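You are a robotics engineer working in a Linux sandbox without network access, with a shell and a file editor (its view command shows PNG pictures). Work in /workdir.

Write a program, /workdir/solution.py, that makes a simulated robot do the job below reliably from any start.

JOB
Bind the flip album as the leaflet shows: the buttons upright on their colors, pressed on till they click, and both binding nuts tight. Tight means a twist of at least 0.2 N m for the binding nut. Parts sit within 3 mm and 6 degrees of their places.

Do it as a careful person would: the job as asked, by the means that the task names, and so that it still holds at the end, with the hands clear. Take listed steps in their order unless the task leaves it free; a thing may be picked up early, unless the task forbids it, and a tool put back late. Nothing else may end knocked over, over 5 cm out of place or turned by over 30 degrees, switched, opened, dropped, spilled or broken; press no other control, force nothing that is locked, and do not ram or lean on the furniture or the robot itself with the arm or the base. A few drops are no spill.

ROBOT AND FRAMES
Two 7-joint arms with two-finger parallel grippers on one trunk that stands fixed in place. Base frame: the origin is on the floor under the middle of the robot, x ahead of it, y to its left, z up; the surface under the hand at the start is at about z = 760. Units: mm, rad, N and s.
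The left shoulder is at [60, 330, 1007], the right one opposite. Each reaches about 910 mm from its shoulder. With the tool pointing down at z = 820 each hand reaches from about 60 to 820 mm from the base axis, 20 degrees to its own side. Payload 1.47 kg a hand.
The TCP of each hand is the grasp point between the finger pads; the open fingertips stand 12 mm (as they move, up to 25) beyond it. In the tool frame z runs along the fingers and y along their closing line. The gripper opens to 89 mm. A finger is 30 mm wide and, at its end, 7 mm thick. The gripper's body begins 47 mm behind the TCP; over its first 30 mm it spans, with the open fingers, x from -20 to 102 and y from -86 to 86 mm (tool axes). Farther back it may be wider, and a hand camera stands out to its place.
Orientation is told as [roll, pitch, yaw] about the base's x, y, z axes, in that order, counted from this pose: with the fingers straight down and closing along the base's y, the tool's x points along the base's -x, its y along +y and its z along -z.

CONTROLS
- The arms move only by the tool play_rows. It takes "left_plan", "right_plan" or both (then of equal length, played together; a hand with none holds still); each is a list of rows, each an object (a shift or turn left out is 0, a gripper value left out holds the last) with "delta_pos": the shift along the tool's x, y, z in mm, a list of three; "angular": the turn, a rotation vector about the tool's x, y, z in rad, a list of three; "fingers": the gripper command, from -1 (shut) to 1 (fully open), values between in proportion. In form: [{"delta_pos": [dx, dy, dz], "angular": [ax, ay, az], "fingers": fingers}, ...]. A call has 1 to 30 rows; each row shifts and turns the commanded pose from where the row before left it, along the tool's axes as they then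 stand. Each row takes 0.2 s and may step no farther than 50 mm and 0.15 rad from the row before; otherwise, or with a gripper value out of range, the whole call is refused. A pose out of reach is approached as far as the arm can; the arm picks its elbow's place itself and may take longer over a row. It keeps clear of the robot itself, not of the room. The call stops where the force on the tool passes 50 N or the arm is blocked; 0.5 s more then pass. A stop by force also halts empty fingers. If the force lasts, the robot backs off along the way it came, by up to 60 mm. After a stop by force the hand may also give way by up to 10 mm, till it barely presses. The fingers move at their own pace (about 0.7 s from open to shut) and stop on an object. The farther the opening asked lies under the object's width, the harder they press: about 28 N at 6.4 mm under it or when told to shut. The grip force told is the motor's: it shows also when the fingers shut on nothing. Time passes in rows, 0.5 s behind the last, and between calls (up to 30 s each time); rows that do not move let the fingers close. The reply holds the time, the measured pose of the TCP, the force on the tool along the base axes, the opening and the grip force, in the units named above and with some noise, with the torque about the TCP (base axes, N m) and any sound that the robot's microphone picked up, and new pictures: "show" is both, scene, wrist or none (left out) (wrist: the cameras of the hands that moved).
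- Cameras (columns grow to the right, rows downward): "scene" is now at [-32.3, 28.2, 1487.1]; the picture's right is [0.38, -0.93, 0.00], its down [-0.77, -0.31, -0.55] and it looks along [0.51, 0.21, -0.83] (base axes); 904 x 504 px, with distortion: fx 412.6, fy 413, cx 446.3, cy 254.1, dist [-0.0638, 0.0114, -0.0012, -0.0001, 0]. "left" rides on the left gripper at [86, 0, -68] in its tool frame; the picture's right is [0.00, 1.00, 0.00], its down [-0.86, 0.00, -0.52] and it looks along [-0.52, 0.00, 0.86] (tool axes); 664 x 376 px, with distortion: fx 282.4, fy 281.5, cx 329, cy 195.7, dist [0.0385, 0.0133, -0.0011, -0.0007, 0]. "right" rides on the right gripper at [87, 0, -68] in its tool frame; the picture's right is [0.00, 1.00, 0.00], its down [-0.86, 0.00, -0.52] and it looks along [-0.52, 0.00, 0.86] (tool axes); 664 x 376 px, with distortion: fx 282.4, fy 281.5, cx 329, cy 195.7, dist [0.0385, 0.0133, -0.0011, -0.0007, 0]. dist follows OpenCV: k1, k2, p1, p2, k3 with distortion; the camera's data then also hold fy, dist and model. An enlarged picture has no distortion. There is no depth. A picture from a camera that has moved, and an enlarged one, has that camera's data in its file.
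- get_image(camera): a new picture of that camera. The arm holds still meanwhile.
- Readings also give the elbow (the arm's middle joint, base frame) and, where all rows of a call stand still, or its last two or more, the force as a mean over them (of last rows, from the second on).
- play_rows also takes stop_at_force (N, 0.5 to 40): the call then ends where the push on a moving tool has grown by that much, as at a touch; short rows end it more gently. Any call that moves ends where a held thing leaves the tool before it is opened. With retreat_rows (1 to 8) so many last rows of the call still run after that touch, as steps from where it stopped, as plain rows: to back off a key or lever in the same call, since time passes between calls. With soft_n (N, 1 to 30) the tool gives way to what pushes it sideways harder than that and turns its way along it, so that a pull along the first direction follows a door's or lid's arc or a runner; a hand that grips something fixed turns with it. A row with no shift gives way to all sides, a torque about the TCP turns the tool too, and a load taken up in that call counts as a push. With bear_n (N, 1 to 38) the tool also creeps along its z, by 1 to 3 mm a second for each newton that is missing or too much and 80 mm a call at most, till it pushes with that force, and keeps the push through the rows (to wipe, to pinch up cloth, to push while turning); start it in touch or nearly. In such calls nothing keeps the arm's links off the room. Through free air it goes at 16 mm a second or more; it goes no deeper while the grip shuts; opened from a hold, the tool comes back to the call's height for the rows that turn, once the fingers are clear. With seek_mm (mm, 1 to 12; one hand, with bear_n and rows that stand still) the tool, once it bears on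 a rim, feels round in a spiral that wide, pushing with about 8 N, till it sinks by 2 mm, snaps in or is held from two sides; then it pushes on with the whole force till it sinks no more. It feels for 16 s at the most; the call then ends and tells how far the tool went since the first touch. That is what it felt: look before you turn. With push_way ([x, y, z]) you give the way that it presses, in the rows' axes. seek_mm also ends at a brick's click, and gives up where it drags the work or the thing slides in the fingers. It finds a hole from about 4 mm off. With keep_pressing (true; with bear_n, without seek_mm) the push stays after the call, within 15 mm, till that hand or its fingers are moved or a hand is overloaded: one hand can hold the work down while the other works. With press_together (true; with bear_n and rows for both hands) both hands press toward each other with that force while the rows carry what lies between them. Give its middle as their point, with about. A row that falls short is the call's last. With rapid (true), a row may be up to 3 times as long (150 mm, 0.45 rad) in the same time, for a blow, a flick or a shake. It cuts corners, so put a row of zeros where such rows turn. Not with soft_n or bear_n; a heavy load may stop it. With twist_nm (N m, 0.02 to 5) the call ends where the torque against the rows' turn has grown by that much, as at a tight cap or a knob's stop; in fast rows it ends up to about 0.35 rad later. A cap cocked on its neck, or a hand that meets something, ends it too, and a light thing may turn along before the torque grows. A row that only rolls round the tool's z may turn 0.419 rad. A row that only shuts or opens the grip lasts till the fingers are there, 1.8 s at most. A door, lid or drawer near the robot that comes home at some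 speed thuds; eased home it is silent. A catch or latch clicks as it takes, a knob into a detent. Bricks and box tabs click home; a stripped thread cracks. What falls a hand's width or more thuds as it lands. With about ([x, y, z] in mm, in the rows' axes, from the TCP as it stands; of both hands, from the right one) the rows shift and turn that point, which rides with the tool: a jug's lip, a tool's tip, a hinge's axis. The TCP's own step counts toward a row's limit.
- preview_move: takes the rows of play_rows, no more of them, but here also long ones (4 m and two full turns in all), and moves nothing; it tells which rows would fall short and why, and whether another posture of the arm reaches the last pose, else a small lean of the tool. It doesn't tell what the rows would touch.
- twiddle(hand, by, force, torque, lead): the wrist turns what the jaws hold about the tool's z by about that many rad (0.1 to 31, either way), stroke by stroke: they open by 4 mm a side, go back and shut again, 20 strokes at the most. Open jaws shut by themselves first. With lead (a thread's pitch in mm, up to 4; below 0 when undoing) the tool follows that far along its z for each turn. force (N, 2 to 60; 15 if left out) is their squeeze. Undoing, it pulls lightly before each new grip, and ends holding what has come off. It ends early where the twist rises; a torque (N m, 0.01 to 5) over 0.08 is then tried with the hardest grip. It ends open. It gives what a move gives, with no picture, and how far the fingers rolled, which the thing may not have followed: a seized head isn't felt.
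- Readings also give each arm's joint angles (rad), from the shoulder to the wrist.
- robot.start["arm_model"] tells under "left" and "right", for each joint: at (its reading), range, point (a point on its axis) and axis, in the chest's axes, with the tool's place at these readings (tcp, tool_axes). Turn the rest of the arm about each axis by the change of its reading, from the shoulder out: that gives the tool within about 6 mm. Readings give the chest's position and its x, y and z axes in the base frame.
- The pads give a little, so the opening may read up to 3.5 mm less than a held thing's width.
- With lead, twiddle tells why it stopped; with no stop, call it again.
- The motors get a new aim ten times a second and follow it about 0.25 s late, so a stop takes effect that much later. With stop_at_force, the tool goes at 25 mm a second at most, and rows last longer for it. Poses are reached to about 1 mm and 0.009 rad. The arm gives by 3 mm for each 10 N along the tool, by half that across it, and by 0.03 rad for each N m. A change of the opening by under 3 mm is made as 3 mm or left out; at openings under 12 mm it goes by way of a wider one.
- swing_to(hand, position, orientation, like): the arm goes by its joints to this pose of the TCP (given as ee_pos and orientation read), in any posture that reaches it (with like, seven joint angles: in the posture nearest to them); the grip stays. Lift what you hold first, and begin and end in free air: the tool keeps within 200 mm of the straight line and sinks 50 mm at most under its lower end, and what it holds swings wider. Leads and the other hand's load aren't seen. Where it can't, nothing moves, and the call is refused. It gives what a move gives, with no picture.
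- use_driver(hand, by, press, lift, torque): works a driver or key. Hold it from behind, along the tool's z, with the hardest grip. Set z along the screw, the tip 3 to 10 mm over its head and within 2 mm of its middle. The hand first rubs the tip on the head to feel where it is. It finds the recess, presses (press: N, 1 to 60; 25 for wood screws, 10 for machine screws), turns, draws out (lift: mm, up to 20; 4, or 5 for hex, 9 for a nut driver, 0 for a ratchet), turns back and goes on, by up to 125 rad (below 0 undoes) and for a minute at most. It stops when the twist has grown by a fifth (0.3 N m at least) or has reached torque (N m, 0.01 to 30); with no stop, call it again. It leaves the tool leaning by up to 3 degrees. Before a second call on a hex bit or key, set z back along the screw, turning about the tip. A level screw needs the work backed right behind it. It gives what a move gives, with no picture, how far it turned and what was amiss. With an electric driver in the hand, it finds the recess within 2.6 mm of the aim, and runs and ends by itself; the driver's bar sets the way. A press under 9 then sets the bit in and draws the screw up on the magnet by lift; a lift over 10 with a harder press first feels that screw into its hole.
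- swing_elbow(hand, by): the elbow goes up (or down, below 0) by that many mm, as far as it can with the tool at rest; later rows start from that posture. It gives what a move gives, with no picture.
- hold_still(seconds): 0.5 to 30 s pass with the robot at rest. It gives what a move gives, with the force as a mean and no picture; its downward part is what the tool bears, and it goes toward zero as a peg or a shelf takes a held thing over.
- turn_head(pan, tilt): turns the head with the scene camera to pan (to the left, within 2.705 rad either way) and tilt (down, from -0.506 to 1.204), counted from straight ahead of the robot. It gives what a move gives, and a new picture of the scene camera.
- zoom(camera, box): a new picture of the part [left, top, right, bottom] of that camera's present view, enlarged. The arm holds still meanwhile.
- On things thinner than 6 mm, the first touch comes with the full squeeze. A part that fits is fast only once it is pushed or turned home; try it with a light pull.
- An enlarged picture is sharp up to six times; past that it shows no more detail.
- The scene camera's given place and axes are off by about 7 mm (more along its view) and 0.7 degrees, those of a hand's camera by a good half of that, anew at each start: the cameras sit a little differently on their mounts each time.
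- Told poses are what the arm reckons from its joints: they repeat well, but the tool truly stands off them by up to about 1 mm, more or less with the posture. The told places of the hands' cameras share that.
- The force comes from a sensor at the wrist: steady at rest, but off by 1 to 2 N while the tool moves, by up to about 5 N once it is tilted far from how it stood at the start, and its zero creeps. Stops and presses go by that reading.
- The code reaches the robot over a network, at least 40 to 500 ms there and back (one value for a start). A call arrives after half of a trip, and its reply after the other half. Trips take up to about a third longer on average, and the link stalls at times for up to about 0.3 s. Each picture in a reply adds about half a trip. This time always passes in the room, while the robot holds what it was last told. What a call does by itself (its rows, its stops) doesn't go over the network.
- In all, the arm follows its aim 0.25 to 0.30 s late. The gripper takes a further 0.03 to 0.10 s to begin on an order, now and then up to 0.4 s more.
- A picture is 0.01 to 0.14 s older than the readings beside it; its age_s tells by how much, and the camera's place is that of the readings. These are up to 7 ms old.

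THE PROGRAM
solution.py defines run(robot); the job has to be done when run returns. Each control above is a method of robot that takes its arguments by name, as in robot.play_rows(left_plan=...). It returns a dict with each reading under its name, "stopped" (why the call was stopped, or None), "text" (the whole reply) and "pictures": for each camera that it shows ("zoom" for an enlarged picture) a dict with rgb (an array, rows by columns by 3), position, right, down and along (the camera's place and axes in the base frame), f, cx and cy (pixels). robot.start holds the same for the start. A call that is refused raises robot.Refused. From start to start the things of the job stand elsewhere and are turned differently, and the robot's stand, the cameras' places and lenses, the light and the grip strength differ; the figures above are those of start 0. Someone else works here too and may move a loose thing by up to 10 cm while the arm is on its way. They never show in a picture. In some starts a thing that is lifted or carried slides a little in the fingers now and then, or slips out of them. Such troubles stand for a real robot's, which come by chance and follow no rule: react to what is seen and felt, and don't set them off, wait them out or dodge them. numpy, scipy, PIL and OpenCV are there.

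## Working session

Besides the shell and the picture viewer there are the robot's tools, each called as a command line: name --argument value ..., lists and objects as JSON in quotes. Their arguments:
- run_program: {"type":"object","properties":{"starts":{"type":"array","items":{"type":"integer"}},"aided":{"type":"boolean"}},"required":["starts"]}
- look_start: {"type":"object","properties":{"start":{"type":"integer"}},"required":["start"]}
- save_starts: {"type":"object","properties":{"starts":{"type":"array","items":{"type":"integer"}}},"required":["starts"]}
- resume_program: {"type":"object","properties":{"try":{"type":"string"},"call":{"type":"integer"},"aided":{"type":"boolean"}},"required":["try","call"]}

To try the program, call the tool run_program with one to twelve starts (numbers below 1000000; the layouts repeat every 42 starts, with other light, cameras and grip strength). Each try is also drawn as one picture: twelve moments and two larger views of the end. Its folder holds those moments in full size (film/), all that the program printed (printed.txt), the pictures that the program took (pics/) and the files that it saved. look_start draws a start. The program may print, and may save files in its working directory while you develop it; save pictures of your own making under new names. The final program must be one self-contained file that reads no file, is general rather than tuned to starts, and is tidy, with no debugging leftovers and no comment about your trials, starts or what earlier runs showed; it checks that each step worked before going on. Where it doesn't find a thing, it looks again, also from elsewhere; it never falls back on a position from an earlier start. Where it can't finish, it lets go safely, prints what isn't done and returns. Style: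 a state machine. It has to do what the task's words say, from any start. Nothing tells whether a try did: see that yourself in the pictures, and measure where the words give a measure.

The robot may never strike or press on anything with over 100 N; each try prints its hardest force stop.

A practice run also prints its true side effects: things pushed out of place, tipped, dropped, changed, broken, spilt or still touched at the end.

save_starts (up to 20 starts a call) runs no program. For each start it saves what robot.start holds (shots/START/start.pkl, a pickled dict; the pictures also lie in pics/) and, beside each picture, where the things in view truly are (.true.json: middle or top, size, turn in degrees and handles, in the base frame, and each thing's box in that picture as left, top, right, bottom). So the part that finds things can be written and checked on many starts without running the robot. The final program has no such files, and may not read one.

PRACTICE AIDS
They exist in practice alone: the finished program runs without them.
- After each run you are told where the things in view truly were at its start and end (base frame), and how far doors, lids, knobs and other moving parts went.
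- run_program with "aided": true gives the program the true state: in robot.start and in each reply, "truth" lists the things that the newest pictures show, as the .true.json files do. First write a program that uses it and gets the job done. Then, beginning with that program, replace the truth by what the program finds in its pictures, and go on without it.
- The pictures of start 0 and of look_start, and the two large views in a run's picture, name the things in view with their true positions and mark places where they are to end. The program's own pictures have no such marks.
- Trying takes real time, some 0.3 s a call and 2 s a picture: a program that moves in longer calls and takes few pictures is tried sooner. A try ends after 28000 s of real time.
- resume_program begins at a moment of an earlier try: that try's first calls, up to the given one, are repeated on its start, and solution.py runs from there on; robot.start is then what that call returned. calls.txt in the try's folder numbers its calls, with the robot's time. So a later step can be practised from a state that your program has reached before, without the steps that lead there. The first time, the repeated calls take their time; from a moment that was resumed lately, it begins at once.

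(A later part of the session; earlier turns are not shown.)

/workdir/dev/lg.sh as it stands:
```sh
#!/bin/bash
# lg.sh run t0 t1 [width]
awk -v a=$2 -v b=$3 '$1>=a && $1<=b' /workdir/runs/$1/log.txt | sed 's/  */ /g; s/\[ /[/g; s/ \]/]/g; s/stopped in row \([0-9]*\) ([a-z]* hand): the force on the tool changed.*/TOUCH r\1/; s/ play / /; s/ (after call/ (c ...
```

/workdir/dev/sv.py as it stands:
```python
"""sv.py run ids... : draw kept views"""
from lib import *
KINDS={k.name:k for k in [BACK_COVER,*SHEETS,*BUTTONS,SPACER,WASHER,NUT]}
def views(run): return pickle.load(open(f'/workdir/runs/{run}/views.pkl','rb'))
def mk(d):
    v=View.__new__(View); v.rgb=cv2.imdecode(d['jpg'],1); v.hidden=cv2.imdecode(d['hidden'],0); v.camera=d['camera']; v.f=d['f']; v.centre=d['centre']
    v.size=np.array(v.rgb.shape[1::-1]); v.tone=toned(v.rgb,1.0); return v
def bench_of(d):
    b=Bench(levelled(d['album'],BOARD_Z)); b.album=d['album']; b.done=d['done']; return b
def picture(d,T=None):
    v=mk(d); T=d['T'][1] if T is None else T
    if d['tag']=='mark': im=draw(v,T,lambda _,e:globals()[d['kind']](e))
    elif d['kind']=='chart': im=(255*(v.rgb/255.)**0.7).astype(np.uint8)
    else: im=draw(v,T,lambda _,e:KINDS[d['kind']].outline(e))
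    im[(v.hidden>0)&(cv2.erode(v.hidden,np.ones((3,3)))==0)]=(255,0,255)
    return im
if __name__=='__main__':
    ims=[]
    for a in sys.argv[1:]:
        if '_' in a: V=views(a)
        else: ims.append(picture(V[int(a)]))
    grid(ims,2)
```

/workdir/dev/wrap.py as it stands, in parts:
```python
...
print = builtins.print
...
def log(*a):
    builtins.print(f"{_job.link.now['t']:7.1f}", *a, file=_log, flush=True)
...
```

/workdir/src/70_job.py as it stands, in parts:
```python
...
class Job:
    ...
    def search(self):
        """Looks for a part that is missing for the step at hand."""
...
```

run_program --starts '[8,10,14,15,16,18,19,59]' --aided true

```text
start 8: the program ran to its end; ended at 1192 s after 556 calls; force stops 0; side effects: none; picture: runs/034_start8/film.png
truly, at the start (base frame, mm): spacer strip middle [387.0, -90.0, 778.0], turned -90.0 degrees; green album page middle [423.0, 395.0, 779.0], turned -90.0 degrees; spacer strip middle [431.0, -90.0, 778.0], turned -90.0 degrees; cream album page middle [527.0, 550.0, 779.0], turned -90.0 degrees; spacer strip middle [475.0, -90.0, 778.0], turned -90.0 degrees; purple album page middle [423.0, 65.0, 779.0], turned -90.0 degrees; spacer strip middle [519.0, -90.0, 778.0], turned -90.0 degrees; orange album page middle [423.0, 550.0, 779.0], turned -90.0 degrees; spacer strip middle [563.0, -90.0, 778.0], turned -90.0 degrees; album front cover middle [527.0, 395.0, 778.0], turned -90.0 degrees; washer middle [395.0, 260.0, 776.0], turned -90.0 degrees; washer middle [395.0, 200.0, 776.0], turned -90.0 degrees; pumpkin button middle [516.0, 59.0, 771.0], turned 174.0 degrees; ghost button middle [571.0, 34.0, 771.0], turned 103.0 degrees; cat button middle [548.0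, 176.0, 771.0], turned 65.0 degrees; bat button middle [432.0, 212.0, 771.0], turned 94.0 degrees
truly, at the end (base frame, mm): spacer strip middle [495.0, 228.0, 816.0], turned -91.0 degrees; green album page middle [475.0, 228.0, 791.0], turned -91.0 degrees; spacer strip middle [495.0, 228.0, 800.0], turned -91.0 degrees; cream album page middle [475.0, 228.0, 799.0], turned -91.0 degrees; spacer strip middle [495.0, 228.0, 784.0], turned -91.0 degrees; purple album page middle [475.0, 229.0, 807.0], turned -91.0 degrees; spacer strip middle [495.0, 228.0, 792.0], turned -91.0 degrees; orange album page middle [475.0, 228.0, 815.0], turned -91.0 degrees; spacer strip middle [495.0, 228.0, 808.0], turned -91.0 degrees; album front cover middle [475.0, 228.0, 822.0], turned -91.0 degrees; washer middle [496.0, 267.0, 823.0], turned 12.0 degrees; washer middle [495.0, 188.0, 823.0], turned 46.0 degrees; pumpkin button middle [463.0, 270.0, 827.0], turned -90.0 degrees; ghost button middle [462.0, 242.0, 827.0], turned -91.0 degrees; cat button middle [462.0, 214.0, 827.0], turned -90.0 degrees; bat button middle [461.0, 186.0, 826.0], turned -90.0 degrees
The album is bound.

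start 10: the program ran to its end; ended at 1099 s after 590 calls; force stops 0; side effects: none; picture: runs/034_start10/film.png
truly, at the start (base frame, mm): spacer strip middle [437.0, -290.0, 778.0], turned -90.0 degrees; green album page middle [473.0, 195.0, 779.0], turned -90.0 degrees; spacer strip middle [481.0, -290.0, 778.0], turned -90.0 degrees; cream album page middle [577.0, 350.0, 779.0], turned -90.0 degrees; spacer strip middle [525.0, -290.0, 778.0], turned -90.0 degrees; purple album page middle [473.0, -135.0, 779.0], turned -90.0 degrees; spacer strip middle [569.0, -290.0, 778.0], turned -90.0 degrees; orange album page middle [473.0, 350.0, 779.0], turned -90.0 degrees; spacer strip middle [613.0, -290.0, 778.0], turned -90.0 degrees; album front cover middle [577.0, 195.0, 778.0], turned -90.0 degrees; washer middle [445.0, 60.0, 776.0], turned -90.0 degrees; washer middle [445.0, 0.0, 776.0], turned -90.0 degrees; pumpkin button middle [544.0, -73.0, 771.0], turned -5.0 degrees; ghost button middle [621.0, -187.0, 771.0], turned -73.0 degrees; cat button middle [639.0, -75.0, 771.0], turned 109.0 degrees; bat button middle [635.0, 302.0, 771.0], turned -83.0 degrees
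truly, at the end (base frame, mm): spacer strip middle [545.0, 30.0, 816.0], turned -90.0 degrees; green album page middle [526.0, 31.0, 791.0], turned -90.0 degrees; spacer strip middle [546.0, 31.0, 800.0], turned -90.0 degrees; cream album page middle [526.0, 30.0, 799.0], turned -90.0 degrees; spacer strip middle [546.0, 31.0, 784.0], turned -90.0 degrees; purple album page middle [526.0, 30.0, 807.0], turned -90.0 degrees; spacer strip middle [546.0, 30.0, 792.0], turned -90.0 degrees; orange album page middle [526.0, 30.0, 815.0], turned -90.0 degrees; spacer strip middle [546.0, 30.0, 808.0], turned -90.0 degrees; album front cover middle [525.0, 30.0, 822.0], turned -90.0 degrees; washer middle [545.0, 70.0, 823.0], turned 4.0 degrees; washer middle [545.0, -10.0, 824.0], turned 22.0 degrees; pumpkin button middle [513.0, 72.0, 827.0], turned -90.0 degrees; ghost button middle [513.0, 44.0, 827.0], turned -90.0 degrees; cat button middle [512.0, 16.0, 827.0], turned -91.0 degrees; bat button middle [512.0, -12.0, 827.0], turned -91.0 degrees
Not done: nut

start 14: the program ran to its end; ended at 1222 s after 554 calls; force stops 0; side effects: none; picture: runs/034_start14/film.png
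truly, at the start (base frame, mm): spacer strip middle [487.0, -190.0, 778.0], turned -90.0 degrees; green album page middle [523.0, 295.0, 779.0], turned -90.0 degrees; spacer strip middle [531.0, -190.0, 778.0], turned -90.0 degrees; cream album page middle [627.0, 450.0, 779.0], turned -90.0 degrees; spacer strip middle [575.0, -190.0, 778.0], turned -90.0 degrees; purple album page middle [523.0, -35.0, 779.0], turned -90.0 degrees; spacer strip middle [619.0, -190.0, 778.0], turned -90.0 degrees; orange album page middle [523.0, 450.0, 779.0], turned -90.0 degrees; spacer strip middle [663.0, -190.0, 778.0], turned -90.0 degrees; album front cover middle [627.0, 295.0, 778.0], turned -90.0 degrees; washer middle [495.0, 160.0, 776.0], turned -90.0 degrees; washer middle [495.0, 100.0, 776.0], turned -90.0 degrees; pumpkin button middle [702.0, -168.0, 765.0], turned 161.0 degrees; ghost button middle [671.0, 193.0, 771.0], turned 5.0 degrees; cat button middle [453.0, -22.0, 768.0], turned -160.0 degrees; bat button middle [684.0, 72.0, 771.0], turned -112.0 degrees
truly, at the end (base frame, mm): spacer strip middle [595.0, 130.0, 816.0], turned -90.0 degrees; green album page middle [575.0, 130.0, 791.0], turned -90.0 degrees; spacer strip middle [596.0, 130.0, 800.0], turned -90.0 degrees; cream album page middle [576.0, 130.0, 799.0], turned -90.0 degrees; spacer strip middle [595.0, 130.0, 784.0], turned -90.0 degrees; purple album page middle [576.0, 130.0, 807.0], turned -90.0 degrees; spacer strip middle [595.0, 130.0, 792.0], turned 90.0 degrees; orange album page middle [575.0, 130.0, 815.0], turned -91.0 degrees; spacer strip middle [595.0, 130.0, 808.0], turned 90.0 degrees; album front cover middle [575.0, 130.0, 822.0], turned -91.0 degrees; washer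 middle [595.0, 169.0, 823.0], turned 6.0 degrees; washer middle [594.0, 89.0, 823.0], turned 32.0 degrees; pumpkin button middle [563.0, 172.0, 827.0], turned -91.0 degrees; ghost button middle [562.0, 144.0, 827.0], turned -91.0 degrees; cat button middle [562.0, 116.0, 827.0], turned -91.0 degrees; bat button middle [562.0, 88.0, 827.0], turned -91.0 degrees
The album is bound.

start 15: the program ran to its end; ended at 1594 s after 696 calls; force stops 0; side effects: none; picture: runs/034_start15/film.png
truly, at the start (base frame, mm): spacer strip middle [487.0, -140.0, 778.0], turned -90.0 degrees; green album page middle [523.0, 345.0, 779.0], turned -90.0 degrees; spacer strip middle [531.0, -140.0, 778.0], turned -90.0 degrees; cream album page middle [627.0, 500.0, 779.0], turned -90.0 degrees; spacer strip middle [575.0, -140.0, 778.0], turned -90.0 degrees; purple album page middle [523.0, 15.0, 779.0], turned -90.0 degrees; spacer strip middle [619.0, -140.0, 778.0], turned -90.0 degrees; orange album page middle [523.0, 500.0, 779.0], turned -90.0 degrees; spacer strip middle [663.0, -140.0, 778.0], turned -90.0 degrees; album front cover middle [627.0, 345.0, 778.0], turned -90.0 degrees; washer middle [495.0, 210.0, 776.0], turned -90.0 degrees; washer middle [495.0, 150.0, 776.0], turned -90.0 degrees; pumpkin button middle [701.0, 65.0, 768.0], turned -175.0 degrees; ghost button middle [648.0, 120.0, 771.0], turned -164.0 degrees; cat button middle [616.0, 32.0, 771.0], turned -159.0 degrees; bat button middle [461.0, 110.0, 771.0], turned -101.0 degrees
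truly, at the end (base frame, mm): spacer strip middle [596.0, 180.0, 808.0], turned -90.0 degrees; green album page middle [576.0, 180.0, 791.0], turned -90.0 degrees; spacer strip middle [596.0, 180.0, 800.0], turned -90.0 degrees; cream album page middle [576.0, 180.0, 799.0], turned -90.0 degrees; spacer strip middle [596.0, 180.0, 784.0], turned -90.0 degrees; purple album page middle [576.0, 180.0, 807.0], turned -90.0 degrees; spacer strip middle [596.0, 180.0, 792.0], turned 90.0 degrees; orange album page middle [576.0, 180.0, 815.0], turned -90.0 degrees; spacer strip middle [596.0, 180.0, 816.0], turned 90.0 degrees; album front cover middle [576.0, 180.0, 822.0], turned -90.0 degrees; washer middle [596.0, 220.0, 823.0], turned -97.0 degrees; washer middle [595.0, 140.0, 824.0], turned 55.0 degrees; pumpkin button middle [563.0, 222.0, 827.0], turned -91.0 degrees; ghost button middle [563.0, 194.0, 827.0], turned -90.0 degrees; cat button middle [563.0, 166.0, 827.0], turned -90.0 degrees; bat button middle [563.0, 138.0, 827.0], turned -90.0 degrees
Not done: nut

start 16: the program ran to its end; ended at 1194 s after 580 calls; force stops 0; side effects: none; picture: runs/034_start16/film.png
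truly, at the start (base frame, mm): spacer strip middle [437.0, -240.0, 778.0], turned -90.0 degrees; green album page middle [473.0, 245.0, 779.0], turned -90.0 degrees; spacer strip middle [481.0, -240.0, 778.0], turned -90.0 degrees; cream album page middle [577.0, 400.0, 779.0], turned -90.0 degrees; spacer strip middle [525.0, -240.0, 778.0], turned -90.0 degrees; purple album page middle [473.0, -85.0, 779.0], turned -90.0 degrees; spacer strip middle [569.0, -240.0, 778.0], turned -90.0 degrees; orange album page middle [473.0, 400.0, 779.0], turned -90.0 degrees; spacer strip middle [613.0, -240.0, 778.0], turned -90.0 degrees; album front cover middle [577.0, 245.0, 778.0], turned -90.0 degrees; washer middle [445.0, 110.0, 776.0], turned -90.0 degrees; washer middle [445.0, 50.0, 776.0], turned -90.0 degrees; pumpkin button middle [403.0, -129.0, 769.0], turned 63.0 degrees; ghost button middle [553.0, -87.0, 771.0], turned 131.0 degrees; cat button middle [647.0, -62.0, 769.0], turned 38.0 degrees; bat button middle [403.0, -57.0, 769.0], turned 10.0 degrees
truly, at the end (base frame, mm): spacer strip middle [545.0, 79.0, 816.0], turned -90.0 degrees; green album page middle [525.0, 79.0, 791.0], turned -90.0 degrees; spacer strip middle [545.0, 79.0, 800.0], turned -90.0 degrees; cream album page middle [525.0, 79.0, 799.0], turned -90.0 degrees; spacer strip middle [545.0, 79.0, 784.0], turned -90.0 degrees; purple album page middle [525.0, 79.0, 807.0], turned -90.0 degrees; spacer strip middle [545.0, 79.0, 792.0], turned -90.0 degrees; orange album page middle [525.0, 79.0, 815.0], turned -90.0 degrees; spacer strip middle [545.0, 79.0, 808.0], turned -90.0 degrees; album front cover middle [525.0, 79.0, 822.0], turned -90.0 degrees; washer middle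 [546.0, 119.0, 823.0], turned -43.0 degrees; washer middle [545.0, 39.0, 823.0], turned -65.0 degrees; pumpkin button middle [512.0, 121.0, 827.0], turned -91.0 degrees; ghost button middle [512.0, 93.0, 827.0], turned -90.0 degrees; cat button middle [512.0, 65.0, 827.0], turned -90.0 degrees; bat button middle [512.0, 37.0, 827.0], turned -90.0 degrees
The album is bound.

start 18: the program ran to its end; ended at 1275 s after 604 calls; force stops 0; side effects: none; picture: runs/034_start18/film.png
truly, at the start (base frame, mm): spacer strip middle [437.0, -190.0, 778.0], turned -90.0 degrees; green album page middle [473.0, 295.0, 779.0], turned -90.0 degrees; spacer strip middle [481.0, -190.0, 778.0], turned -90.0 degrees; cream album page middle [577.0, 450.0, 779.0], turned -90.0 degrees; spacer strip middle [525.0, -190.0, 778.0], turned -90.0 degrees; purple album page middle [473.0, -35.0, 779.0], turned -90.0 degrees; spacer strip middle [569.0, -190.0, 778.0], turned -90.0 degrees; orange album page middle [473.0, 450.0, 779.0], turned -90.0 degrees; spacer strip middle [613.0, -190.0, 778.0], turned -90.0 degrees; album front cover middle [577.0, 295.0, 778.0], turned -90.0 degrees; washer middle [445.0, 160.0, 776.0], turned -90.0 degrees; washer middle [445.0, 100.0, 776.0], turned -90.0 degrees; pumpkin button middle [586.0, 138.0, 771.0], turned -104.0 degrees; ghost button middle [653.0, -111.0, 765.0], turned 61.0 degrees; cat button middle [630.0, -65.0, 771.0], turned -51.0 degrees; bat button middle [647.0, 256.0, 769.0], turned 45.0 degrees
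truly, at the end (base frame, mm): spacer strip middle [545.0, 129.0, 816.0], turned -90.0 degrees; green album page middle [525.0, 129.0, 791.0], turned -90.0 degrees; spacer strip middle [545.0, 129.0, 800.0], turned -90.0 degrees; cream album page middle [525.0, 129.0, 799.0], turned -90.0 degrees; spacer strip middle [545.0, 129.0, 784.0], turned -90.0 degrees; purple album page middle [525.0, 129.0, 807.0], turned -90.0 degrees; spacer strip middle [545.0, 129.0, 792.0], turned -90.0 degrees; orange album page middle [525.0, 129.0, 815.0], turned -90.0 degrees; spacer strip middle [545.0, 129.0, 808.0], turned -90.0 degrees; album front cover middle [525.0, 129.0, 822.0], turned -90.0 degrees; washer middle [545.0, 168.0, 823.0], turned -64.0 degrees; washer middle [544.0, 89.0, 823.0], turned 49.0 degrees; pumpkin button middle [512.0, 171.0, 827.0], turned -91.0 degrees; ghost button middle [512.0, 143.0, 827.0], turned -91.0 degrees; cat button middle [512.0, 115.0, 827.0], turned -91.0 degrees; bat button middle [512.0, 87.0, 827.0], turned -66.0 degrees
The album is bound.

start 19: the program ran to its end; ended at 1218 s after 609 calls; force stops 0; side effects: none; picture: runs/034_start19/film.png
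truly, at the start (base frame, mm): spacer strip middle [437.0, -140.0, 778.0], turned -90.0 degrees; green album page middle [473.0, 345.0, 779.0], turned -90.0 degrees; spacer strip middle [481.0, -140.0, 778.0], turned -90.0 degrees; cream album page middle [577.0, 500.0, 779.0], turned -90.0 degrees; spacer strip middle [525.0, -140.0, 778.0], turned -90.0 degrees; purple album page middle [473.0, 15.0, 779.0], turned -90.0 degrees; spacer strip middle [569.0, -140.0, 778.0], turned -90.0 degrees; orange album page middle [473.0, 500.0, 779.0], turned -90.0 degrees; spacer strip middle [613.0, -140.0, 778.0], turned -90.0 degrees; album front cover middle [577.0, 345.0, 778.0], turned -90.0 degrees; washer middle [445.0, 210.0, 776.0], turned -90.0 degrees; washer middle [445.0, 150.0, 776.0], turned -90.0 degrees; pumpkin button middle [541.0, 81.0, 771.0], turned -142.0 degrees; ghost button middle [594.0, 186.0, 771.0], turned -127.0 degrees; cat button middle [658.0, -14.0, 765.0], turned -39.0 degrees; bat button middle [645.0, 45.0, 769.0], turned 14.0 degrees
truly, at the end (base frame, mm): spacer strip middle [545.0, 180.0, 816.0], turned -90.0 degrees; green album page middle [525.0, 181.0, 791.0], turned -90.0 degrees; spacer strip middle [545.0, 181.0, 800.0], turned -91.0 degrees; cream album page middle [525.0, 181.0, 799.0], turned -91.0 degrees; spacer strip middle [545.0, 181.0, 784.0], turned -90.0 degrees; purple album page middle [525.0, 180.0, 807.0], turned -90.0 degrees; spacer strip middle [545.0, 180.0, 792.0], turned -90.0 degrees; orange album page middle [526.0, 181.0, 815.0], turned -90.0 degrees; spacer strip middle [545.0, 181.0, 808.0], turned -90.0 degrees; album front cover middle [526.0, 181.0, 822.0], turned -91.0 degrees; washer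 middle [546.0, 221.0, 823.0], turned -75.0 degrees; washer middle [545.0, 141.0, 823.0], turned 6.0 degrees; pumpkin button middle [513.0, 223.0, 827.0], turned -91.0 degrees; ghost button middle [513.0, 195.0, 827.0], turned -90.0 degrees; cat button middle [513.0, 167.0, 827.0], turned -90.0 degrees; bat button middle [512.0, 139.0, 827.0], turned -89.0 degrees
The album is bound.

start 59: the program ran to its end; ended at 1315 s after 615 calls; force stops 0; side effects: none; picture: runs/034_start59/film.png
truly, at the start (base frame, mm): spacer strip middle [537.0, -240.0, 778.0], turned -90.0 degrees; green album page middle [573.0, 245.0, 779.0], turned -90.0 degrees; spacer strip middle [581.0, -240.0, 778.0], turned -90.0 degrees; cream album page middle [677.0, 400.0, 779.0], turned -90.0 degrees; spacer strip middle [625.0, -240.0, 778.0], turned -90.0 degrees; purple album page middle [573.0, -85.0, 779.0], turned -90.0 degrees; spacer strip middle [669.0, -240.0, 778.0], turned -90.0 degrees; orange album page middle [573.0, 400.0, 779.0], turned -90.0 degrees; spacer strip middle [713.0, -240.0, 778.0], turned -90.0 degrees; album front cover middle [677.0, 245.0, 778.0], turned -90.0 degrees; washer middle [545.0, 110.0, 776.0], turned -90.0 degrees; washer middle [545.0, 50.0, 776.0], turned -90.0 degrees; pumpkin button middle [757.0, -254.0, 765.0], turned -123.0 degrees; ghost button middle [671.0, -330.0, 769.0], turned -83.0 degrees; cat button middle [645.0, -103.0, 771.0], turned 23.0 degrees; bat button middle [643.0, -153.0, 771.0], turned -133.0 degrees
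truly, at the end (base frame, mm): spacer strip middle [645.0, 80.0, 816.0], turned 90.0 degrees; green album page middle [625.0, 80.0, 791.0], turned -91.0 degrees; spacer strip middle [646.0, 80.0, 800.0], turned 89.0 degrees; cream album page middle [626.0, 80.0, 799.0], turned -91.0 degrees; spacer strip middle [645.0, 80.0, 784.0], turned 89.0 degrees; purple album page middle [625.0, 80.0, 807.0], turned -91.0 degrees; spacer strip middle [645.0, 80.0, 792.0], turned 89.0 degrees; orange album page middle [625.0, 81.0, 815.0], turned -91.0 degrees; spacer strip middle [645.0, 80.0, 808.0], turned 89.0 degrees; album front cover middle [625.0, 81.0, 822.0], turned -90.0 degrees; washer middle [645.0, 120.0, 823.0], turned 58.0 degrees; washer middle [645.0, 40.0, 823.0], turned 67.0 degrees; pumpkin button middle [613.0, 123.0, 827.0], turned -91.0 degrees; ghost button middle [612.0, 95.0, 827.0], turned -90.0 degrees; cat button middle [612.0, 67.0, 827.0], turned -90.0 degrees; bat button middle [612.0, 39.0, 827.0], turned -91.0 degrees
The album is bound.
```

```bash
cd /workdir; for s in 8 10 14 15 16 18 19 59; do echo == $s; grep -E "SETBACK" runs/034_start$s/log.txt | cut -c1-110 | awk '{$1=$1};1' | uniq -f1 -c | head -12; done; grep -n "step 13" runs/034_start18/log.txt | cut -c1-60 | tr '\n' ';'
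```

```text
== 8
      1 112.2 !! SETBACK the green page did not go on
== 10
     13 979.6 !! SETBACK the fingers met something over the nut
== 14
== 15
      4 1126.0 !! SETBACK the nut is not where it was seen
      3 1279.5 !! SETBACK there is no way to pick up the nut
      3 1392.4 !! SETBACK the nut is not where it was seen
      2 1505.8 !! SETBACK there is no way to pick up the nut
      1 1583.3 !! SETBACK the nut is not where it was seen
== 16
== 18
      1 192.3 !! SETBACK the cream page slipped out of the fingers
== 19
      1 156.1 !! SETBACK the spacer did not go on
      1 222.2 !! SETBACK the cream page did not go on
      1 404.2 !! SETBACK the orange page did not go on
== 59
      1 138.1 !! SETBACK the green page did not go on
      1 455.9 !! SETBACK the orange page did not go on
569:  649.6 CHOOSE step 13 (after call 390);571:  649.6 LOOK step 13 (after call 390);576:  663.5 CHOOSE step 13 (after call 394);578:  663.5 PICK step 13 (after call 394);585:  677.7 CARRY step 13 (after call 400);588:  687.2 SET_DOWN step 13 (after call 402);593:  694.9 CHOOSE step 13 (after call 406);595:  694.9 LOOK step 13 (after call 406);600:  709.4 CHOOSE step 13 (after call 410);602:  709.4 PICK step 13 (after call 410);609:  722.4 CARRY step 13 (after call 416);612:  730.0 ALIGN step 13 (after call 418);616:  730.0 INSERT step 13 (after call 420);621:  738.2 PRESS step 13 (after call 424);625:  742.8 LET_GO step 13 (after call 427);628:  745.3 CHECK step 13 (after call 429);
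```

```bash
cd /workdir; dev/lg.sh 034_start18 694 760 200
```

```text
 694.9 c406 l 4 [602.7 59.3 824.7] [0. -0.75 1.31] F [0.5 1. 0.3] w 26.4 0.1 
 694.9 CHOOSE step 13 (c 406)
 694.9 plan bat button right binds gap 12 w 22 G [0. 0. 16.92] yaw 90.0 lean [0. 0.] tool [605.7 69.52 792.92] yaw -29.4 lean [0. 0.] goal [511.32 87.72 830.6] yaw 0.0 lean [0. 0.] cpu 0.0
 694.9 LOOK step 13 (c 406)
 700.8 c407 l 26 [332.4 540.8 1060.8] [-0.01 0. 2.68] F [0.9 0. -0.1] w 26.4 0.1 q [-0.4 -0.5 -0.2] 
 702.1 c408 swin l 0 [332.4 541. 1060.9] [-0.01 -0. 2.68] F [0.7 -0.1 0.1] w 26.4 0.1 
 709.4 c409 r 29 [622.3 59.4 887.4] [0. 0. -0.51] F [0.1 -0.2 0.2] w 69.5 0.0 q [0.7 0.9 -0.2] 
 709.4 measure#71 bat button 0.93 shift [-1.32 0.03 -2.14] turn [-0.66 0.13 -0.13] [604.38 69.55 773.86] yaw -119.6 lean [0.4 0.5] | err [-0.67 -0.41 -2.14] true yaw 150.0 tilt 0
 709.4 CHOOSE step 13 (c 410)
 709.4 plan bat button right binds gap 12 w 22 G [0. 0. 16.92] yaw 90.0 lean [0. 0.] tool [603.72 69.86 792.78] yaw -29.6 lean [0. 0.] goal [511.32 87.72 830.6] yaw 0.0 lean [0. 0.] cpu 0.0
 709.4 PICK step 13 (c 410)
 711.7 c411 r 4 [604. 69.1 821.5] [0. 0. -0.51] F [0.4 -0.6 0.4] w 33.6 0.1 
 713.9 c412 r 8 3.0 [604.3 68.9 813.9] [0. 0. -0.51] F [0.2 -0.3 0.5] w 33.6 0.1 
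 716.1 c413 r 8 3.0 [603.9 69.2 803.1] [-0. -0. -0.52] F [0.2 -0.2 0.4] w 33.6 0.0 
 718.6 c414 r 9 3.0 [604. 69.2 791.4] [-0. -0. -0.52] F [0.3 -0.3 0.7] w 33.6 0.1 
 721.1 c415 r 1 [603.9 69.2 791.3] [-0. -0. -0.52] F [0.4 -0.3 0.7] w 22.0 27.0 
 722.4 c416 r 3 [604.8 69.3 803.2] [-0. -0. -0.52] F [0.4 -0.1 0.2] w 22.0 26.7 
 722.4 CARRY step 13 (c 416)
 729.1 c417 r 30 [515. 102.1 869.9] [-0. 0. 1.71] F [0.5 -0.4 0.5] w 21.7 25.8 q [1.4 0.8 -0.9] 
 730.0 c418 r 1 [511.1 102.3 869.7] [-0. 0. 1.57] F [0.3 -0.4 0.3] w 21.7 25.8 
 730.0 ALIGN step 13 (c 418)
 730.0 measure#72 bat button 0.49 shift [-0.22 2.73 -1.65] turn [4.62 0.69 4.52] [510.89 105.06 851.11] yaw 4.5 lean [4.5 0.9] | err [-1.18 2.45 -3.87] true yaw -65.0 tilt 0
 730.0 mark#73 0.98 shift [0.11 -1.15 -0.85]
 730.0 album shift [0.11 -1.15 -0.85] [524.41 128.57 779.95] yaw 0.0 lean [0. 0.]
 730.0 INSERT step 13 (c 420)
 731.7 c421 r 2 [511. 87.1 869.6] [-0. 0. 1.57] F [0.3 -0.5 0.3] w 21.7 25.9 
 734.2 c422 r 9 3.0 [511.1 87.4 857.3] [-0. 0. 1.57] F [0.3 -0.6 0.6] w 21.7 25.6 
 736.0 c423 r 6 3.0 [511.5 86.4 853.7] [-0. 0. 1.57] F [0.5 -0.4 0.5] w 21.7 25.6 
 738.2 c424 r 8 3.0 [511.6 86.6 846.8] [-0. 0. 1.57] F [0.2 -0.4 1.1] w 21.7 26.5 
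 738.2 PRESS step 13 (c 424)
 741.1 c425 r 11 26.9 [512.1 86.9 845.6] [-0.01 -0. 1.57] F [-2. -1.2 11.8] w 21.7 25.6 snap q [1.4 0.8 -0.9] 
 741.9 c426 r 1 [511.7 86.5 845.8] [-0.01 -0. 1.57] F [1. 1. 3.3] w 21.7 25.9 
 742.8 c427 r 1 [511.7 86.5 845.9] [-0. 0. 1.57] F [0.6 0.2 1.7] w 21.7 25.5 
 742.8 LET_GO step 13 (c 427)
 743.8 c428 r 1 [511.7 86.2 845.6] [-0. 0. 1.57] F [0.8 -0.6 1.5] w 25.6 0.2 
 745.3 c429 r 4 [511.7 85.9 874.5] [-0. 0. 1.57] F [0.3 -0.4 0.3] w 25.6 0.0 
 745.3 CHECK step 13 (c 429)
 746.8 c430 r 4 [511.4 107.1 939.5] [0. 0. 1.57] F [0.3 -0.6 0.5] w 69.5 0.1 
 746.8 measure#74 bat button 0.40 shift [-0.72 2.19 0.9] turn [6.12 0.92 2.26] [510.71 88.75 830.66] yaw 2.3 lean [6.1 1.] | err [-1.38 2.29 -0.31] true yaw -65.0 tilt 0
 750.5 c432 r 13 [491.5 86.3 938.7] [0. 0. 3.14] F [0.3 -0.2 0.7] w 69.5 0.1 q [1.3 0.6 -0.8] 
 750.5 measure#75 bat button 0.35 shift [-4.31 0.02 -8.49] turn [2.08 3.46 11.13] [507.12 86.59 821.26] yaw 11.2 lean [1.7 3.6] | err [-5.2 -0.26 -9.72] true yaw -65.0 tilt 0
 754.1 c434 r 13 [511.5 106.4 939.4] [0. 0. 1.57] F [0.5 -0.4 0.3] w 69.5 0.2 q [1.4 0.8 -1.] 
 754.1 measure#76 bat button 0.57 shift [-0.05 -0.17 0.94] turn [-2.4 -0.09 -3.31] [511.38 86.4 830.69] yaw -3.3 lean [-2.4 -0.] | err [-0.62 -0.81 -0.3] true yaw -65.0 tilt 0
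 754.1 CHOOSE step 14 (c 435)
 754.1 plan washer left binds gap 12 w 17 G [0. 0. 18.96] yaw 60.0 lean [0. 0.] tool [445.26 160.1 797.56] yaw 60.0 lean [0. 0.] goal [544.39 168.58 823.35] yaw 105.0 lean [0. 0.] cpu 0.2
 754.1 LOOK step 14 (c 435)
```

```bash
cd /workdir; cat > dev/slides.py <<'E'
import sys,re,glob,numpy as np
for f in sorted(sum((glob.glob(f'/workdir/runs/{r}_start*/log.txt') for r in sys.argv[1:]),[])):
    L=open(f).read().split('\n'); out=[]
    for i,l in enumerate(L):
        if ' ALIGN ' in l and 'measure#' in L[i+1]:
            m=re.search(r'measure#\d+ (.*?) (\d\.\d\d) shift \[([^\]]*)\] turn \[([^\]]*)\]',L[i+1])
            s=np.array(m.group(3).split(),float); t=np.array(m.group(4).split(),float)
            if np.linalg.norm(s)>3.5 or np.abs(t).max()>5 or float(m.group(2))<0.62: out.append(f"  {l.split()[0]} {m.group(1)} {m.group(2)} {s.round(1)} {t.round(0)}")
        if 'slipped' in l: out.append('  '+l.strip())
    if out: print(f.split('/')[3]); print('\n'.join(out))
E
python dev/slides.py 028 033 034
```

```text
028_start7
  98.7 green page 0.80 [ 0.1  0.2 -4. ] [ 1. -0. -0.]
  101.3 !! SETBACK the green page slipped out of the fingers
  137.6 green page 0.57 [0.  0.2 0.1] [ 1. -1.  0.]
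  301.8 !! SETBACK the purple page slipped out of the fingers
  329.9 purple page 0.60 [-0.   0.3 -0.2] [1. 0. 0.]
  722.4 !! SETBACK the bat button slipped out of the fingers
033_start11
  937.5 nut 0.90 [ 0.6 -1.  -3.8] [ 1. -0.  0.]
033_start13
  846.3 !! SETBACK the nut slipped out of the fingers
  1126.0 !! SETBACK the nut slipped out of the fingers
  1248.5 nut 0.78 [-0.   0.1 -0.2] [-0.  0. -8.]
033_start3
  425.2 pumpkin button 0.78 [-0.   0.9  0.7] [-1.  0. 18.]
033_start6
  482.3 ghost button 0.83 [-0.8  2.   1. ] [-4. -7. -5.]
034_start14
  86.8 green page 0.89 [ 0.1  0.1 -3.8] [ 0.  0. -0.]
  649.7 cat button 0.80 [-0.3  1.1 -0.1] [-1. -6.  3.]
034_start15
  852.0 washer 0.80 [-0.6  0.2  0.4] [-2.  7.  0.]
034_start16
  792.8 nut 0.85 [ 0.6 -0.9 -3.5] [0. 0. 0.]
034_start18
  192.3 !! SETBACK the cream page slipped out of the fingers
  218.9 cream page 0.59 [-0.   0.3 -0.6] [ 0. -0. -0.]
  730.0 bat button 0.49 [-0.2  2.7 -1.6] [5. 1. 5.]
034_start19
  753.3 washer 0.78 [-1.   0.2  0.5] [2. 5. 0.]
```

```bash
cd /workdir; grep -n "step 17" runs/034_start10/log.txt | head -2 | cut -c1-60; dev/lg.sh 034_start10 955 1000 220 | head -50
```

```text
735:  964.5 CHOOSE step 17 (after call 518)
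737:  964.5 LOOK step 17 (after call 518)
 955.6 c508 l 1 [545.9 70. 862.9] [0. 0.01 2.07] F [-0.3 -0.9 2.3] w 24.4 27.5 Tz 0.17 
 956.4 c509 l 1 [545.8 69.8 862.9] [-0. -0. 2.] F [-0.6 -0.2 3.9] w 24.4 28.3 Tz 0.21 
 957.2 c510 l 1 [545.7 69.8 862.9] [-0. -0. 1.91] F [-0.5 -0.9 2.9] w 24.4 28.1 Tz 0.18 
 958.0 c511 l 1 [545.6 69.8 862.9] [-0. 0. 1.84] F [-0.1 -0.3 2.4] w 24.4 27.2 Tz 0.24 
 958.8 c512 l 1 [545.6 69.8 862.9] [-0. 0. 1.76] F [0.7 -2.9 1.9] w 24.4 27.7 Tz 0.25 
 959.6 c513 l 1 [545.5 69.8 862.9] [-0. 0. 1.68] F [0.7 -3.1 2.4] w 24.4 28.0 Tz 0.28 
 960.4 c514 l 1 [545.6 69.8 862.9] [0. 0. 1.6] F [-1.6 -1.6 3.6] w 24.4 28.3 Tz 0.3 
 961.8 c515 l 1 [545.4 69.9 862.7] [0. 0. 1.6] F [0.3 -0.7 -0.2] w 36.4 0.1 Tz 0.01 
 962.8 c516 l 2 [546.5 70.6 873.4] [0. 0. 1.59] F [0.4 -0.5 0.] w 36.4 0.2 Tz -0.01 
 962.8 CHECK step 16 (c 516)
 964.5 c517 l 5 [545.8 89.9 955.1] [-0. 0. 1.58] F [0.4 -0.4 -0.4] w 69.6 0.0 Tz -0.01 
 964.5 measure#88 nut 0.83 shift [-0.71 -0.17 1.3] turn [-0.26 0.06 -1.01] [545.2 69.66 846.16] yaw -0.8 lean [-0.3 0.1] 
 964.5 CHOOSE step 17 (c 518)
 964.5 plan nut left binds gap 12 w 24.8 G [-1.41 -0.81 15.79] yaw 30.0 lean [2.3 -4.] tool [649.36 385.32 796.53] yaw 30.9 lean [2.4 -3.9] goal [546.16 -10.17 844.86] yaw -89.8 lean [0. 0.] cpu 0.0
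 964.5 LOOK step 17 (c 518)
 968.4 c519 l 15 [644.3 398.2 890.3] [-0.13 -0.15 0.81] F [-0.1 -1. -0.2] w 69.6 0.1 q [-0.4 0.4 0.3] Tz 0.04 
 968.4 measure#89 nut 0.90 shift [1.36 -0.17 0.53] turn [-0.19 0.77 -0.08] [652.12 385.98 781.28] yaw 0.8 lean [-0.2 0.8] 
 968.4 CHOOSE step 17 (c 520)
 968.4 plan nut left binds gap 12 w 24.8 G [-1.41 0.81 15.79] yaw -30.0 lean [-2.3 -4.] tool [650.93 386.93 796.57] yaw -29.2 lean [-2.2 -4.] goal [546.16 -10.17 844.86] yaw -29.8 lean [0. 0.] cpu 0.0
 968.4 PICK step 17 (c 520)
 975.7 c521 l 30 [632.7 388.5 878.2] [0.09 -0.03 -1.58] F [0. -0.6 -0.4] w 36.4 0.0 q [0.1 0.4 -0.3] Tz 0.02 
 977.9 c522 l 8 [652.2 386.5 845.] [-0. -0.07 -0.5] F [0.1 -0.6 -0.2] w 36.4 0.0 Tz 0.01 
 979.6 c523 l 9 3.0 [652. 386.1 835.7] [-0. -0.07 -0.51] F [0.4 -1.3 0.3] w 36.4 0.0 Tz 0.01 TOUCH r6
 979.6 !! SETBACK the fingers met something over the nut
 979.6 RECOVER step 17 (c 523)
 980.8 c524 l 3 [651.2 386.3 855.3] [-0. -0.07 -0.51] F [0. -1. -0.3] w 36.4 0.1 Tz 0.02 
 980.8 CHOOSE step 17 (c 524)
 980.8 CHOOSE step 17 (c 524)
 980.8 plan nut left binds gap 12 w 24.8 G [-1.41 0.81 15.79] yaw -30.0 lean [-2.3 -4.] tool [650.93 386.93 796.57] yaw -29.2 lean [-2.2 -4.] goal [546.16 -10.17 844.86] yaw -29.8 lean [0. 0.] cpu 0.0
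 980.8 LOOK step 17 (c 524)
 982.7 c525 l 3 [647.3 374.2 891.9] [0.12 -0.17 -0.53] F [0.2 -1.4 -0.4] w 69.6 0.0 Tz 0.05 
 982.7 measure#90 nut 0.89 shift [-0.34 1.32 0.55] turn [-0.29 0.63 -0.13] [652.01 387.46 781.33] yaw 0.7 lean [-0.3 0.6] 
 982.7 CHOOSE step 17 (c 526)
 982.7 plan nut left binds gap 12 w 24.8 G [-1.41 0.81 15.79] yaw -30.0 lean [-2.3 -4.] tool [650.88 388.18 796.62] yaw -29.3 lean [-2.2 -4.] goal [546.16 -10.17 844.86] yaw -29.8 lean [0. 0.] cpu 0.0
 982.7 PICK step 17 (c 526)
 984.7 c527 l 4 [650.3 388.8 848.8] [0. -0.08 -0.52] F [0.6 -0.8 -0.5] w 36.4 0.1 Tz 0.01 
 986.4 c528 l 8 3.0 [650.8 388.6 835.1] [0. -0.08 -0.52] F [0.4 -1.1 0.2] w 36.4 0.0 Tz 0.0 TOUCH r6
 986.4 !! SETBACK the fingers met something over the nut
 986.4 RECOVER step 17 (c 528)
 987.6 c529 l 3 [650. 388.6 855.1] [0. -0.08 -0.52] F [0. -1.1 -1.1] w 36.4 0.1 Tz 0.02 
 987.6 CHOOSE step 17 (c 529)
 987.6 CHOOSE step 17 (c 529)
 987.6 plan nut left binds gap 12 w 24.8 G [-1.41 0.81 15.79] yaw -30.0 lean [-2.3 -4.] tool [650.88 388.18 796.62] yaw -29.3 lean [-2.2 -4.] goal [546.16 -10.17 844.86] yaw -29.8 lean [0. 0.] cpu 0.0
 987.6 LOOK step 17 (c 529)
 989.5 c530 l 3 [647.5 375.5 891.6] [0.12 -0.16 -0.51] F [0.5 -0.6 -0.1] w 69.6 0.1 Tz 0.03 
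 989.5 measure#91 nut 0.85 shift [-0.4 0.18 0.27] turn [-0.22 0.62 0.05] [651.89 387.56 781.09] yaw 0.7 lean [-0.2 0.6] 
 989.5 CHOOSE step 17 (c 531)
 989.5 plan nut left binds gap 12 w 24.8 G [-1.41 0.81 15.79] yaw -30.0 lean [-2.3 -4.] tool [650.62 388.32 796.63] yaw -29.3 lean [-2.2 -4.] goal [546.16 -10.17 844.86] yaw -29.8 lean [0. 0.] cpu 0.0
 989.5 PICK step 17 (c 531)
 991.5 c532 l 4 [649.9 388. 844.4] [-0.01 -0.08 -0.51] F [0.1 -0.6 -0.9] w 36.4 0.0 Tz 0.02 
```

```bash
cd /workdir; grep -A3 "sightings#" runs/034_start10/log.txt | head -0; grep -E "nut" runs/034_start10/log.txt | head -4 | cut -c1-160; cd dev; python sv.py 034_start10 89 90; cd ..; grep -E "nut|SEARCH|sightings" runs/034_start15/log.txt | sed 's/  */ /g' | cut -c1-170 | sed -n '1,4p;12,50p'
```

```text
    8.9        nut 0.86 [123.8  354.51  17.99] yaw 0.8 lean [ 0.6 -0.8]
    8.9        nut 0.75 [123.42 102.13  18.82] yaw 4.0 lean [ 0.3 -1.6]
  738.2    plan nut left binds gap 12 w 24.8 G [ 0.    0.   15.85] yaw 15.0 lean [0. 0.] tool [651.57 132.74 796.68] yaw 19.1 lean [0. 0.] goal [543.76  70.04 8
  742.5    measure#84 nut 0.82 shift [ 0.98 -0.04  1.49] turn [0.12 0.4  0.75] [652.55 132.71 782.32] yaw 4.9 lean [0.1 0.4] 
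 9.9 sightings#0 18 of 18 missing []
 9.9 nut 0.85 [60.68 31.84 22.81] yaw 5.5 lean [ 0.2 -1. ]
 9.9 nut 0.74 [ 138.19 -215.54 16.29] yaw 2.9 lean [ 0.4 -0.5]
 871.8 plan nut left binds gap 12 w 24.8 G [ 0. 0. 15.85] yaw 15.0 lean [0. 0.] tool [638.03 211.85 802.67] yaw 20.3 lean [0. 0.] goal [594.29 219.37 844.54] yaw -59.9 le
 1126.0 !! SETBACK the nut is not where it was seen
 1128.0 SEARCH step 17 (after call 510)
 1134.0 sightings#90 0 of 1 missing ['nut']
 1142.3 sightings#91 1 of 1 missing []
 1142.3 nut 0.74 [ 138.56 -215.32 15.71] yaw -7.6 lean [ 0.4 -0.3]
 1142.3 plan nut right binds gap 12 w 24.8 G [-9.6 0. 15.15] yaw 0.0 lean [ 0. -4.6] tool [704.72 -34.89 795.86] yaw -7.8 lean [-0.6 -4.5] goal [595.61 139.45 845. ] yaw 
 1153.0 measure#95 nut 0.48 shift [ 6.65 -2.05 -3.44] turn [ -2.1 -11.58 3.71] [720.88 -38.24 777.27] yaw -4.1 lean [ -3.3 -11.3] 
 1162.4 measure#96 nut 0.53 shift [10.65 -5.37 -2.27] turn [-5.73 0.02 3.23] [724.88 -41.56 778.45] yaw -4.6 lean [-5.7 0.6] 
 1162.4 !! SETBACK the nut is not where it was seen
 1164.5 SEARCH step 17 (after call 525)
 1166.6 sightings#97 0 of 1 missing ['nut']
 1177.8 sightings#98 1 of 1 missing []
 1177.8 nut 0.74 [ 138.46 -215.36 15.77] yaw -7.8 lean [ 0.5 -0.4]
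 1177.8 plan nut right binds gap 12 w 24.8 G [-9.6 0. 15.15] yaw 0.0 lean [ 0. -4.6] tool [704.62 -34.9 795.92] yaw -8.0 lean [-0.6 -4.5] goal [595.61 139.45 845. ] yaw 1
 1192.7 measure#102 nut 0.50 shift [ 1.54 -1.04 3.29] turn [0.36 0.2 4.56] [715.67 -37.27 784.06] yaw -3.4 lean [0.4 0.2] 
 1202.2 measure#103 nut 0.52 shift [11.14 -3. -8.28] turn [10.14 -1.51 4.93] [725.27 -39.23 772.49] yaw -3.0 lean [ 9.9 -2.5] 
 1202.2 !! SETBACK the nut is not where it was seen
 1204.2 SEARCH step 17 (after call 541)
 1210.0 sightings#104 0 of 1 missing ['nut']
 1218.0 sightings#105 1 of 1 missing []
 1218.0 nut 0.73 [ 138.67 -215.37 15.58] yaw -8.0 lean [ 0.5 -0.4]
 1218.0 plan nut right binds gap 12 w 24.8 G [-9.6 0. 15.15] yaw 0.0 lean [ 0. -4.6] tool [704.58 -34.86 795.98] yaw -8.2 lean [-0.7 -4.5] goal [595.61 139.45 845. ] yaw 
 1229.2 measure#109 nut 0.48 shift [ 5.57 -0.71 -2.68] turn [-0.52 -3.78 4.66] [719.66 -36.93 778.14] yaw -3.5 lean [-0.9 -3.7] 
 1239.4 measure#110 nut 0.56 shift [10.77 -5.09 -2.22] turn [-5.63 0.23 4.27] [724.86 -41.32 778.61] yaw -3.9 lean [-5.6 0.8] 
 1239.4 !! SETBACK the nut is not where it was seen
 1241.3 SEARCH step 17 (after call 556)
 1243.3 sightings#111 0 of 1 missing ['nut']
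 1255.0 sightings#112 1 of 1 missing []
 1255.0 nut 0.74 [ 138.71 -215.37 15.55] yaw -8.1 lean [ 1. -0.5]
 1255.0 plan nut right binds gap 12 w 24.8 G [-9.6 0. 15.15] yaw 0.0 lean [ 0. -4.6] tool [704.63 -34.84 795.95] yaw -8.3 lean [-0.7 -4.5] goal [595.61 139.45 845. ] yaw 
 1269.9 measure#116 nut 0.51 shift [ 6.86 -0.81 -3.76] turn [4.34 1.05 5.71] [720.98 -37.03 777.04] yaw -2.6 lean [4.4 0.6] 
 1279.5 measure#117 nut 0.67 shift [11.72 -2.1 -8.1 ] turn [-0.28 -0.33 4.61] [725.85 -38.32 772.7 ] yaw -3.7 lean [-0.3 -0.3] 
 1279.5 !! SETBACK there is no way to pick up the nut
 1282.1 SEARCH step 17 (after call 572)
 1288.1 sightings#118 0 of 1 missing ['nut']
 1296.3 sightings#119 1 of 1 missing []
 1296.3 nut 0.73 [ 138.67 -215.38 15.59] yaw -7.8 lean [ 1. -0.5]
 1296.3 plan nut right binds gap 12 w 24.8 G [-9.6 0. 15.15] yaw 0.0 lean [ 0. -4.6] tool [704.57 -34.9 795.99] yaw -8.0 lean [-0.6 -4.5] goal [595.61 139.45 845. ] yaw 1
 1306.9 measure#123 nut 0.45 shift [ 5.53 -0.95 -1.56] turn [ 1.5 -3.8 5.53] [719.61 -37.18 779.28] yaw -2.5 lean [ 1.1 -3.9] 
```

View /workdir/pics/m.png

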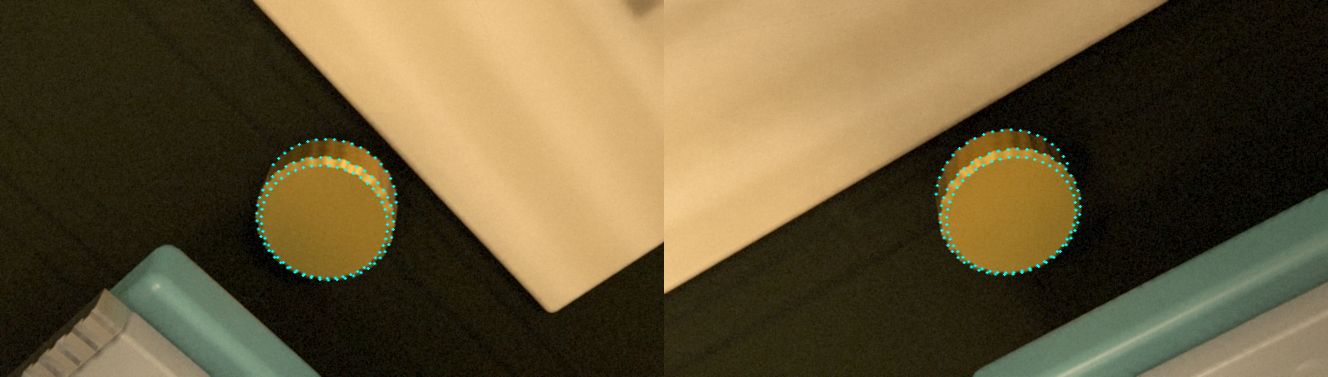

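```bash
cd /workdir; ls runs/034_start10/pics | head -8; ls runs/034_start10/film | head -20; python - <<'E'
import cv2,glob,numpy as np
a=sorted(glob.glob('runs/034_start10/pics/*zoom*.png'))[:4]
b=sorted(glob.glob('runs/034_start15/pics/*zoom*.png'))[:4]
im=np.vstack([np.hstack([cv2.imread(a[3]),cv2.imread(a[2])]),np.hstack([cv2.imread(b[1]),cv2.imread(b[0])])])
cv2.imwrite('pics/m.png',cv2.resize(im,None,fx=0.85,fy=0.85,interpolation=cv2.INTER_AREA))
E
```

```text
000_left.json
000_left.png
000_right.json
000_right.png
000_scene.json
000_scene.png
006_scene.json
006_scene.png
00_0s.png
01_48s.png
02_87s.png
03_126s.png
04_179s.png
05_248s.png
06_346s.png
07_479s.png
08_662s.png
09_776s.png
10_976s.png
11_1099s.png
```

View /workdir/pics/m.png

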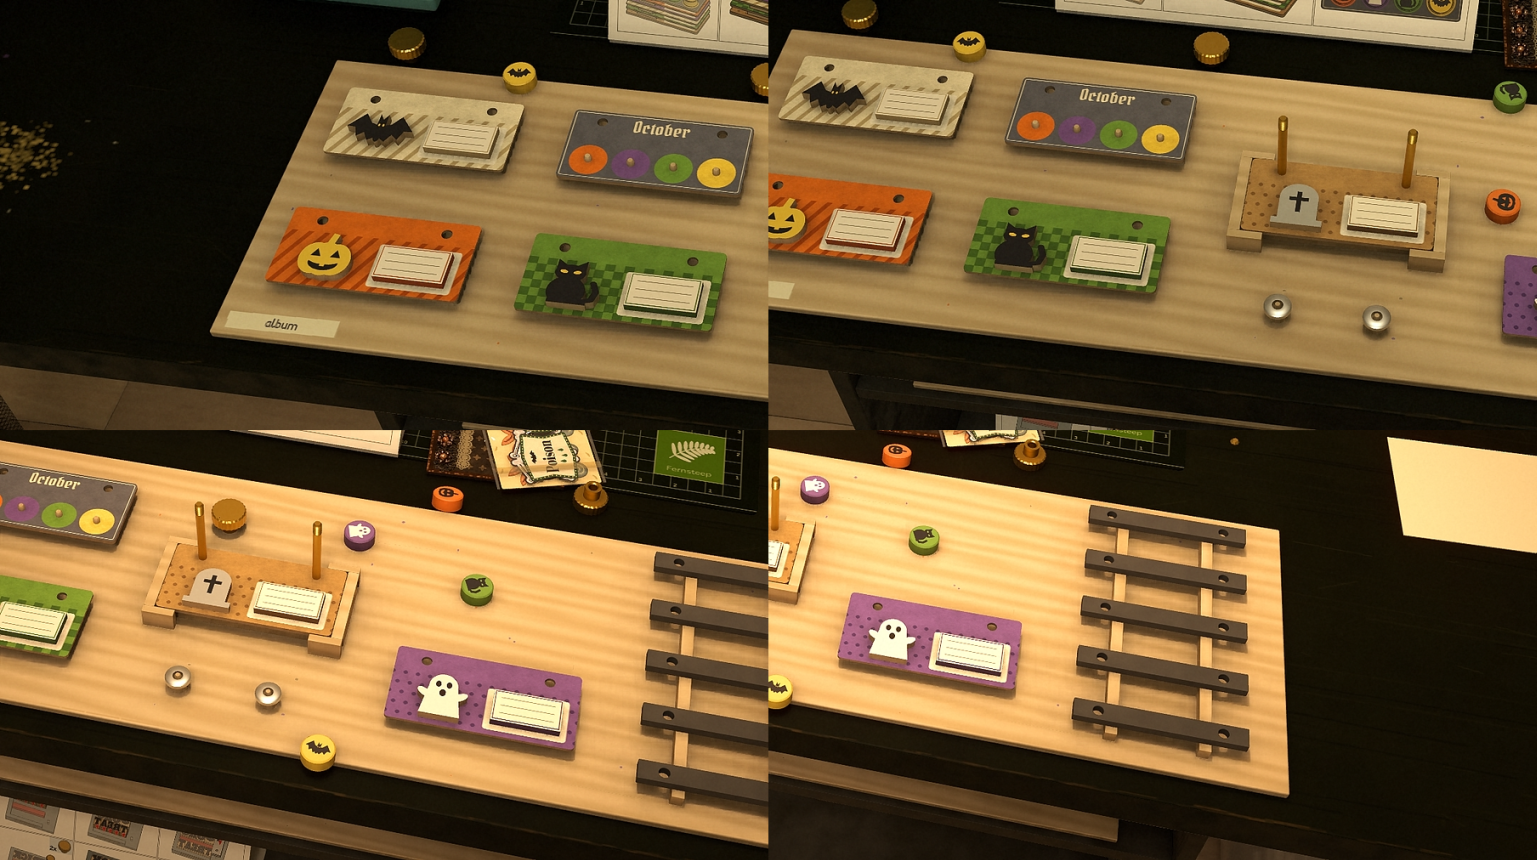

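```bash
cd /workdir; python - <<'E'
import cv2,glob,numpy as np
a=cv2.imread('runs/034_start10/pics/006_scene.png')
b=cv2.imread('runs/034_start10/film/11_1099s.png'); print(a.shape,b.shape)
a=cv2.resize(a[:300,:520],None,fx=2,fy=2,interpolation=cv2.INTER_CUBIC)
a=np.clip(255*(a/255.)**0.6,0,255).astype(np.uint8)
b=cv2.resize(b,None,fx=600/b.shape[0],fy=600/b.shape[0])
cv2.imwrite('pics/m.png',np.hstack([a,b[:,:900]]))
E
```

```text
(504, 904, 3) (400, 640, 3)
```

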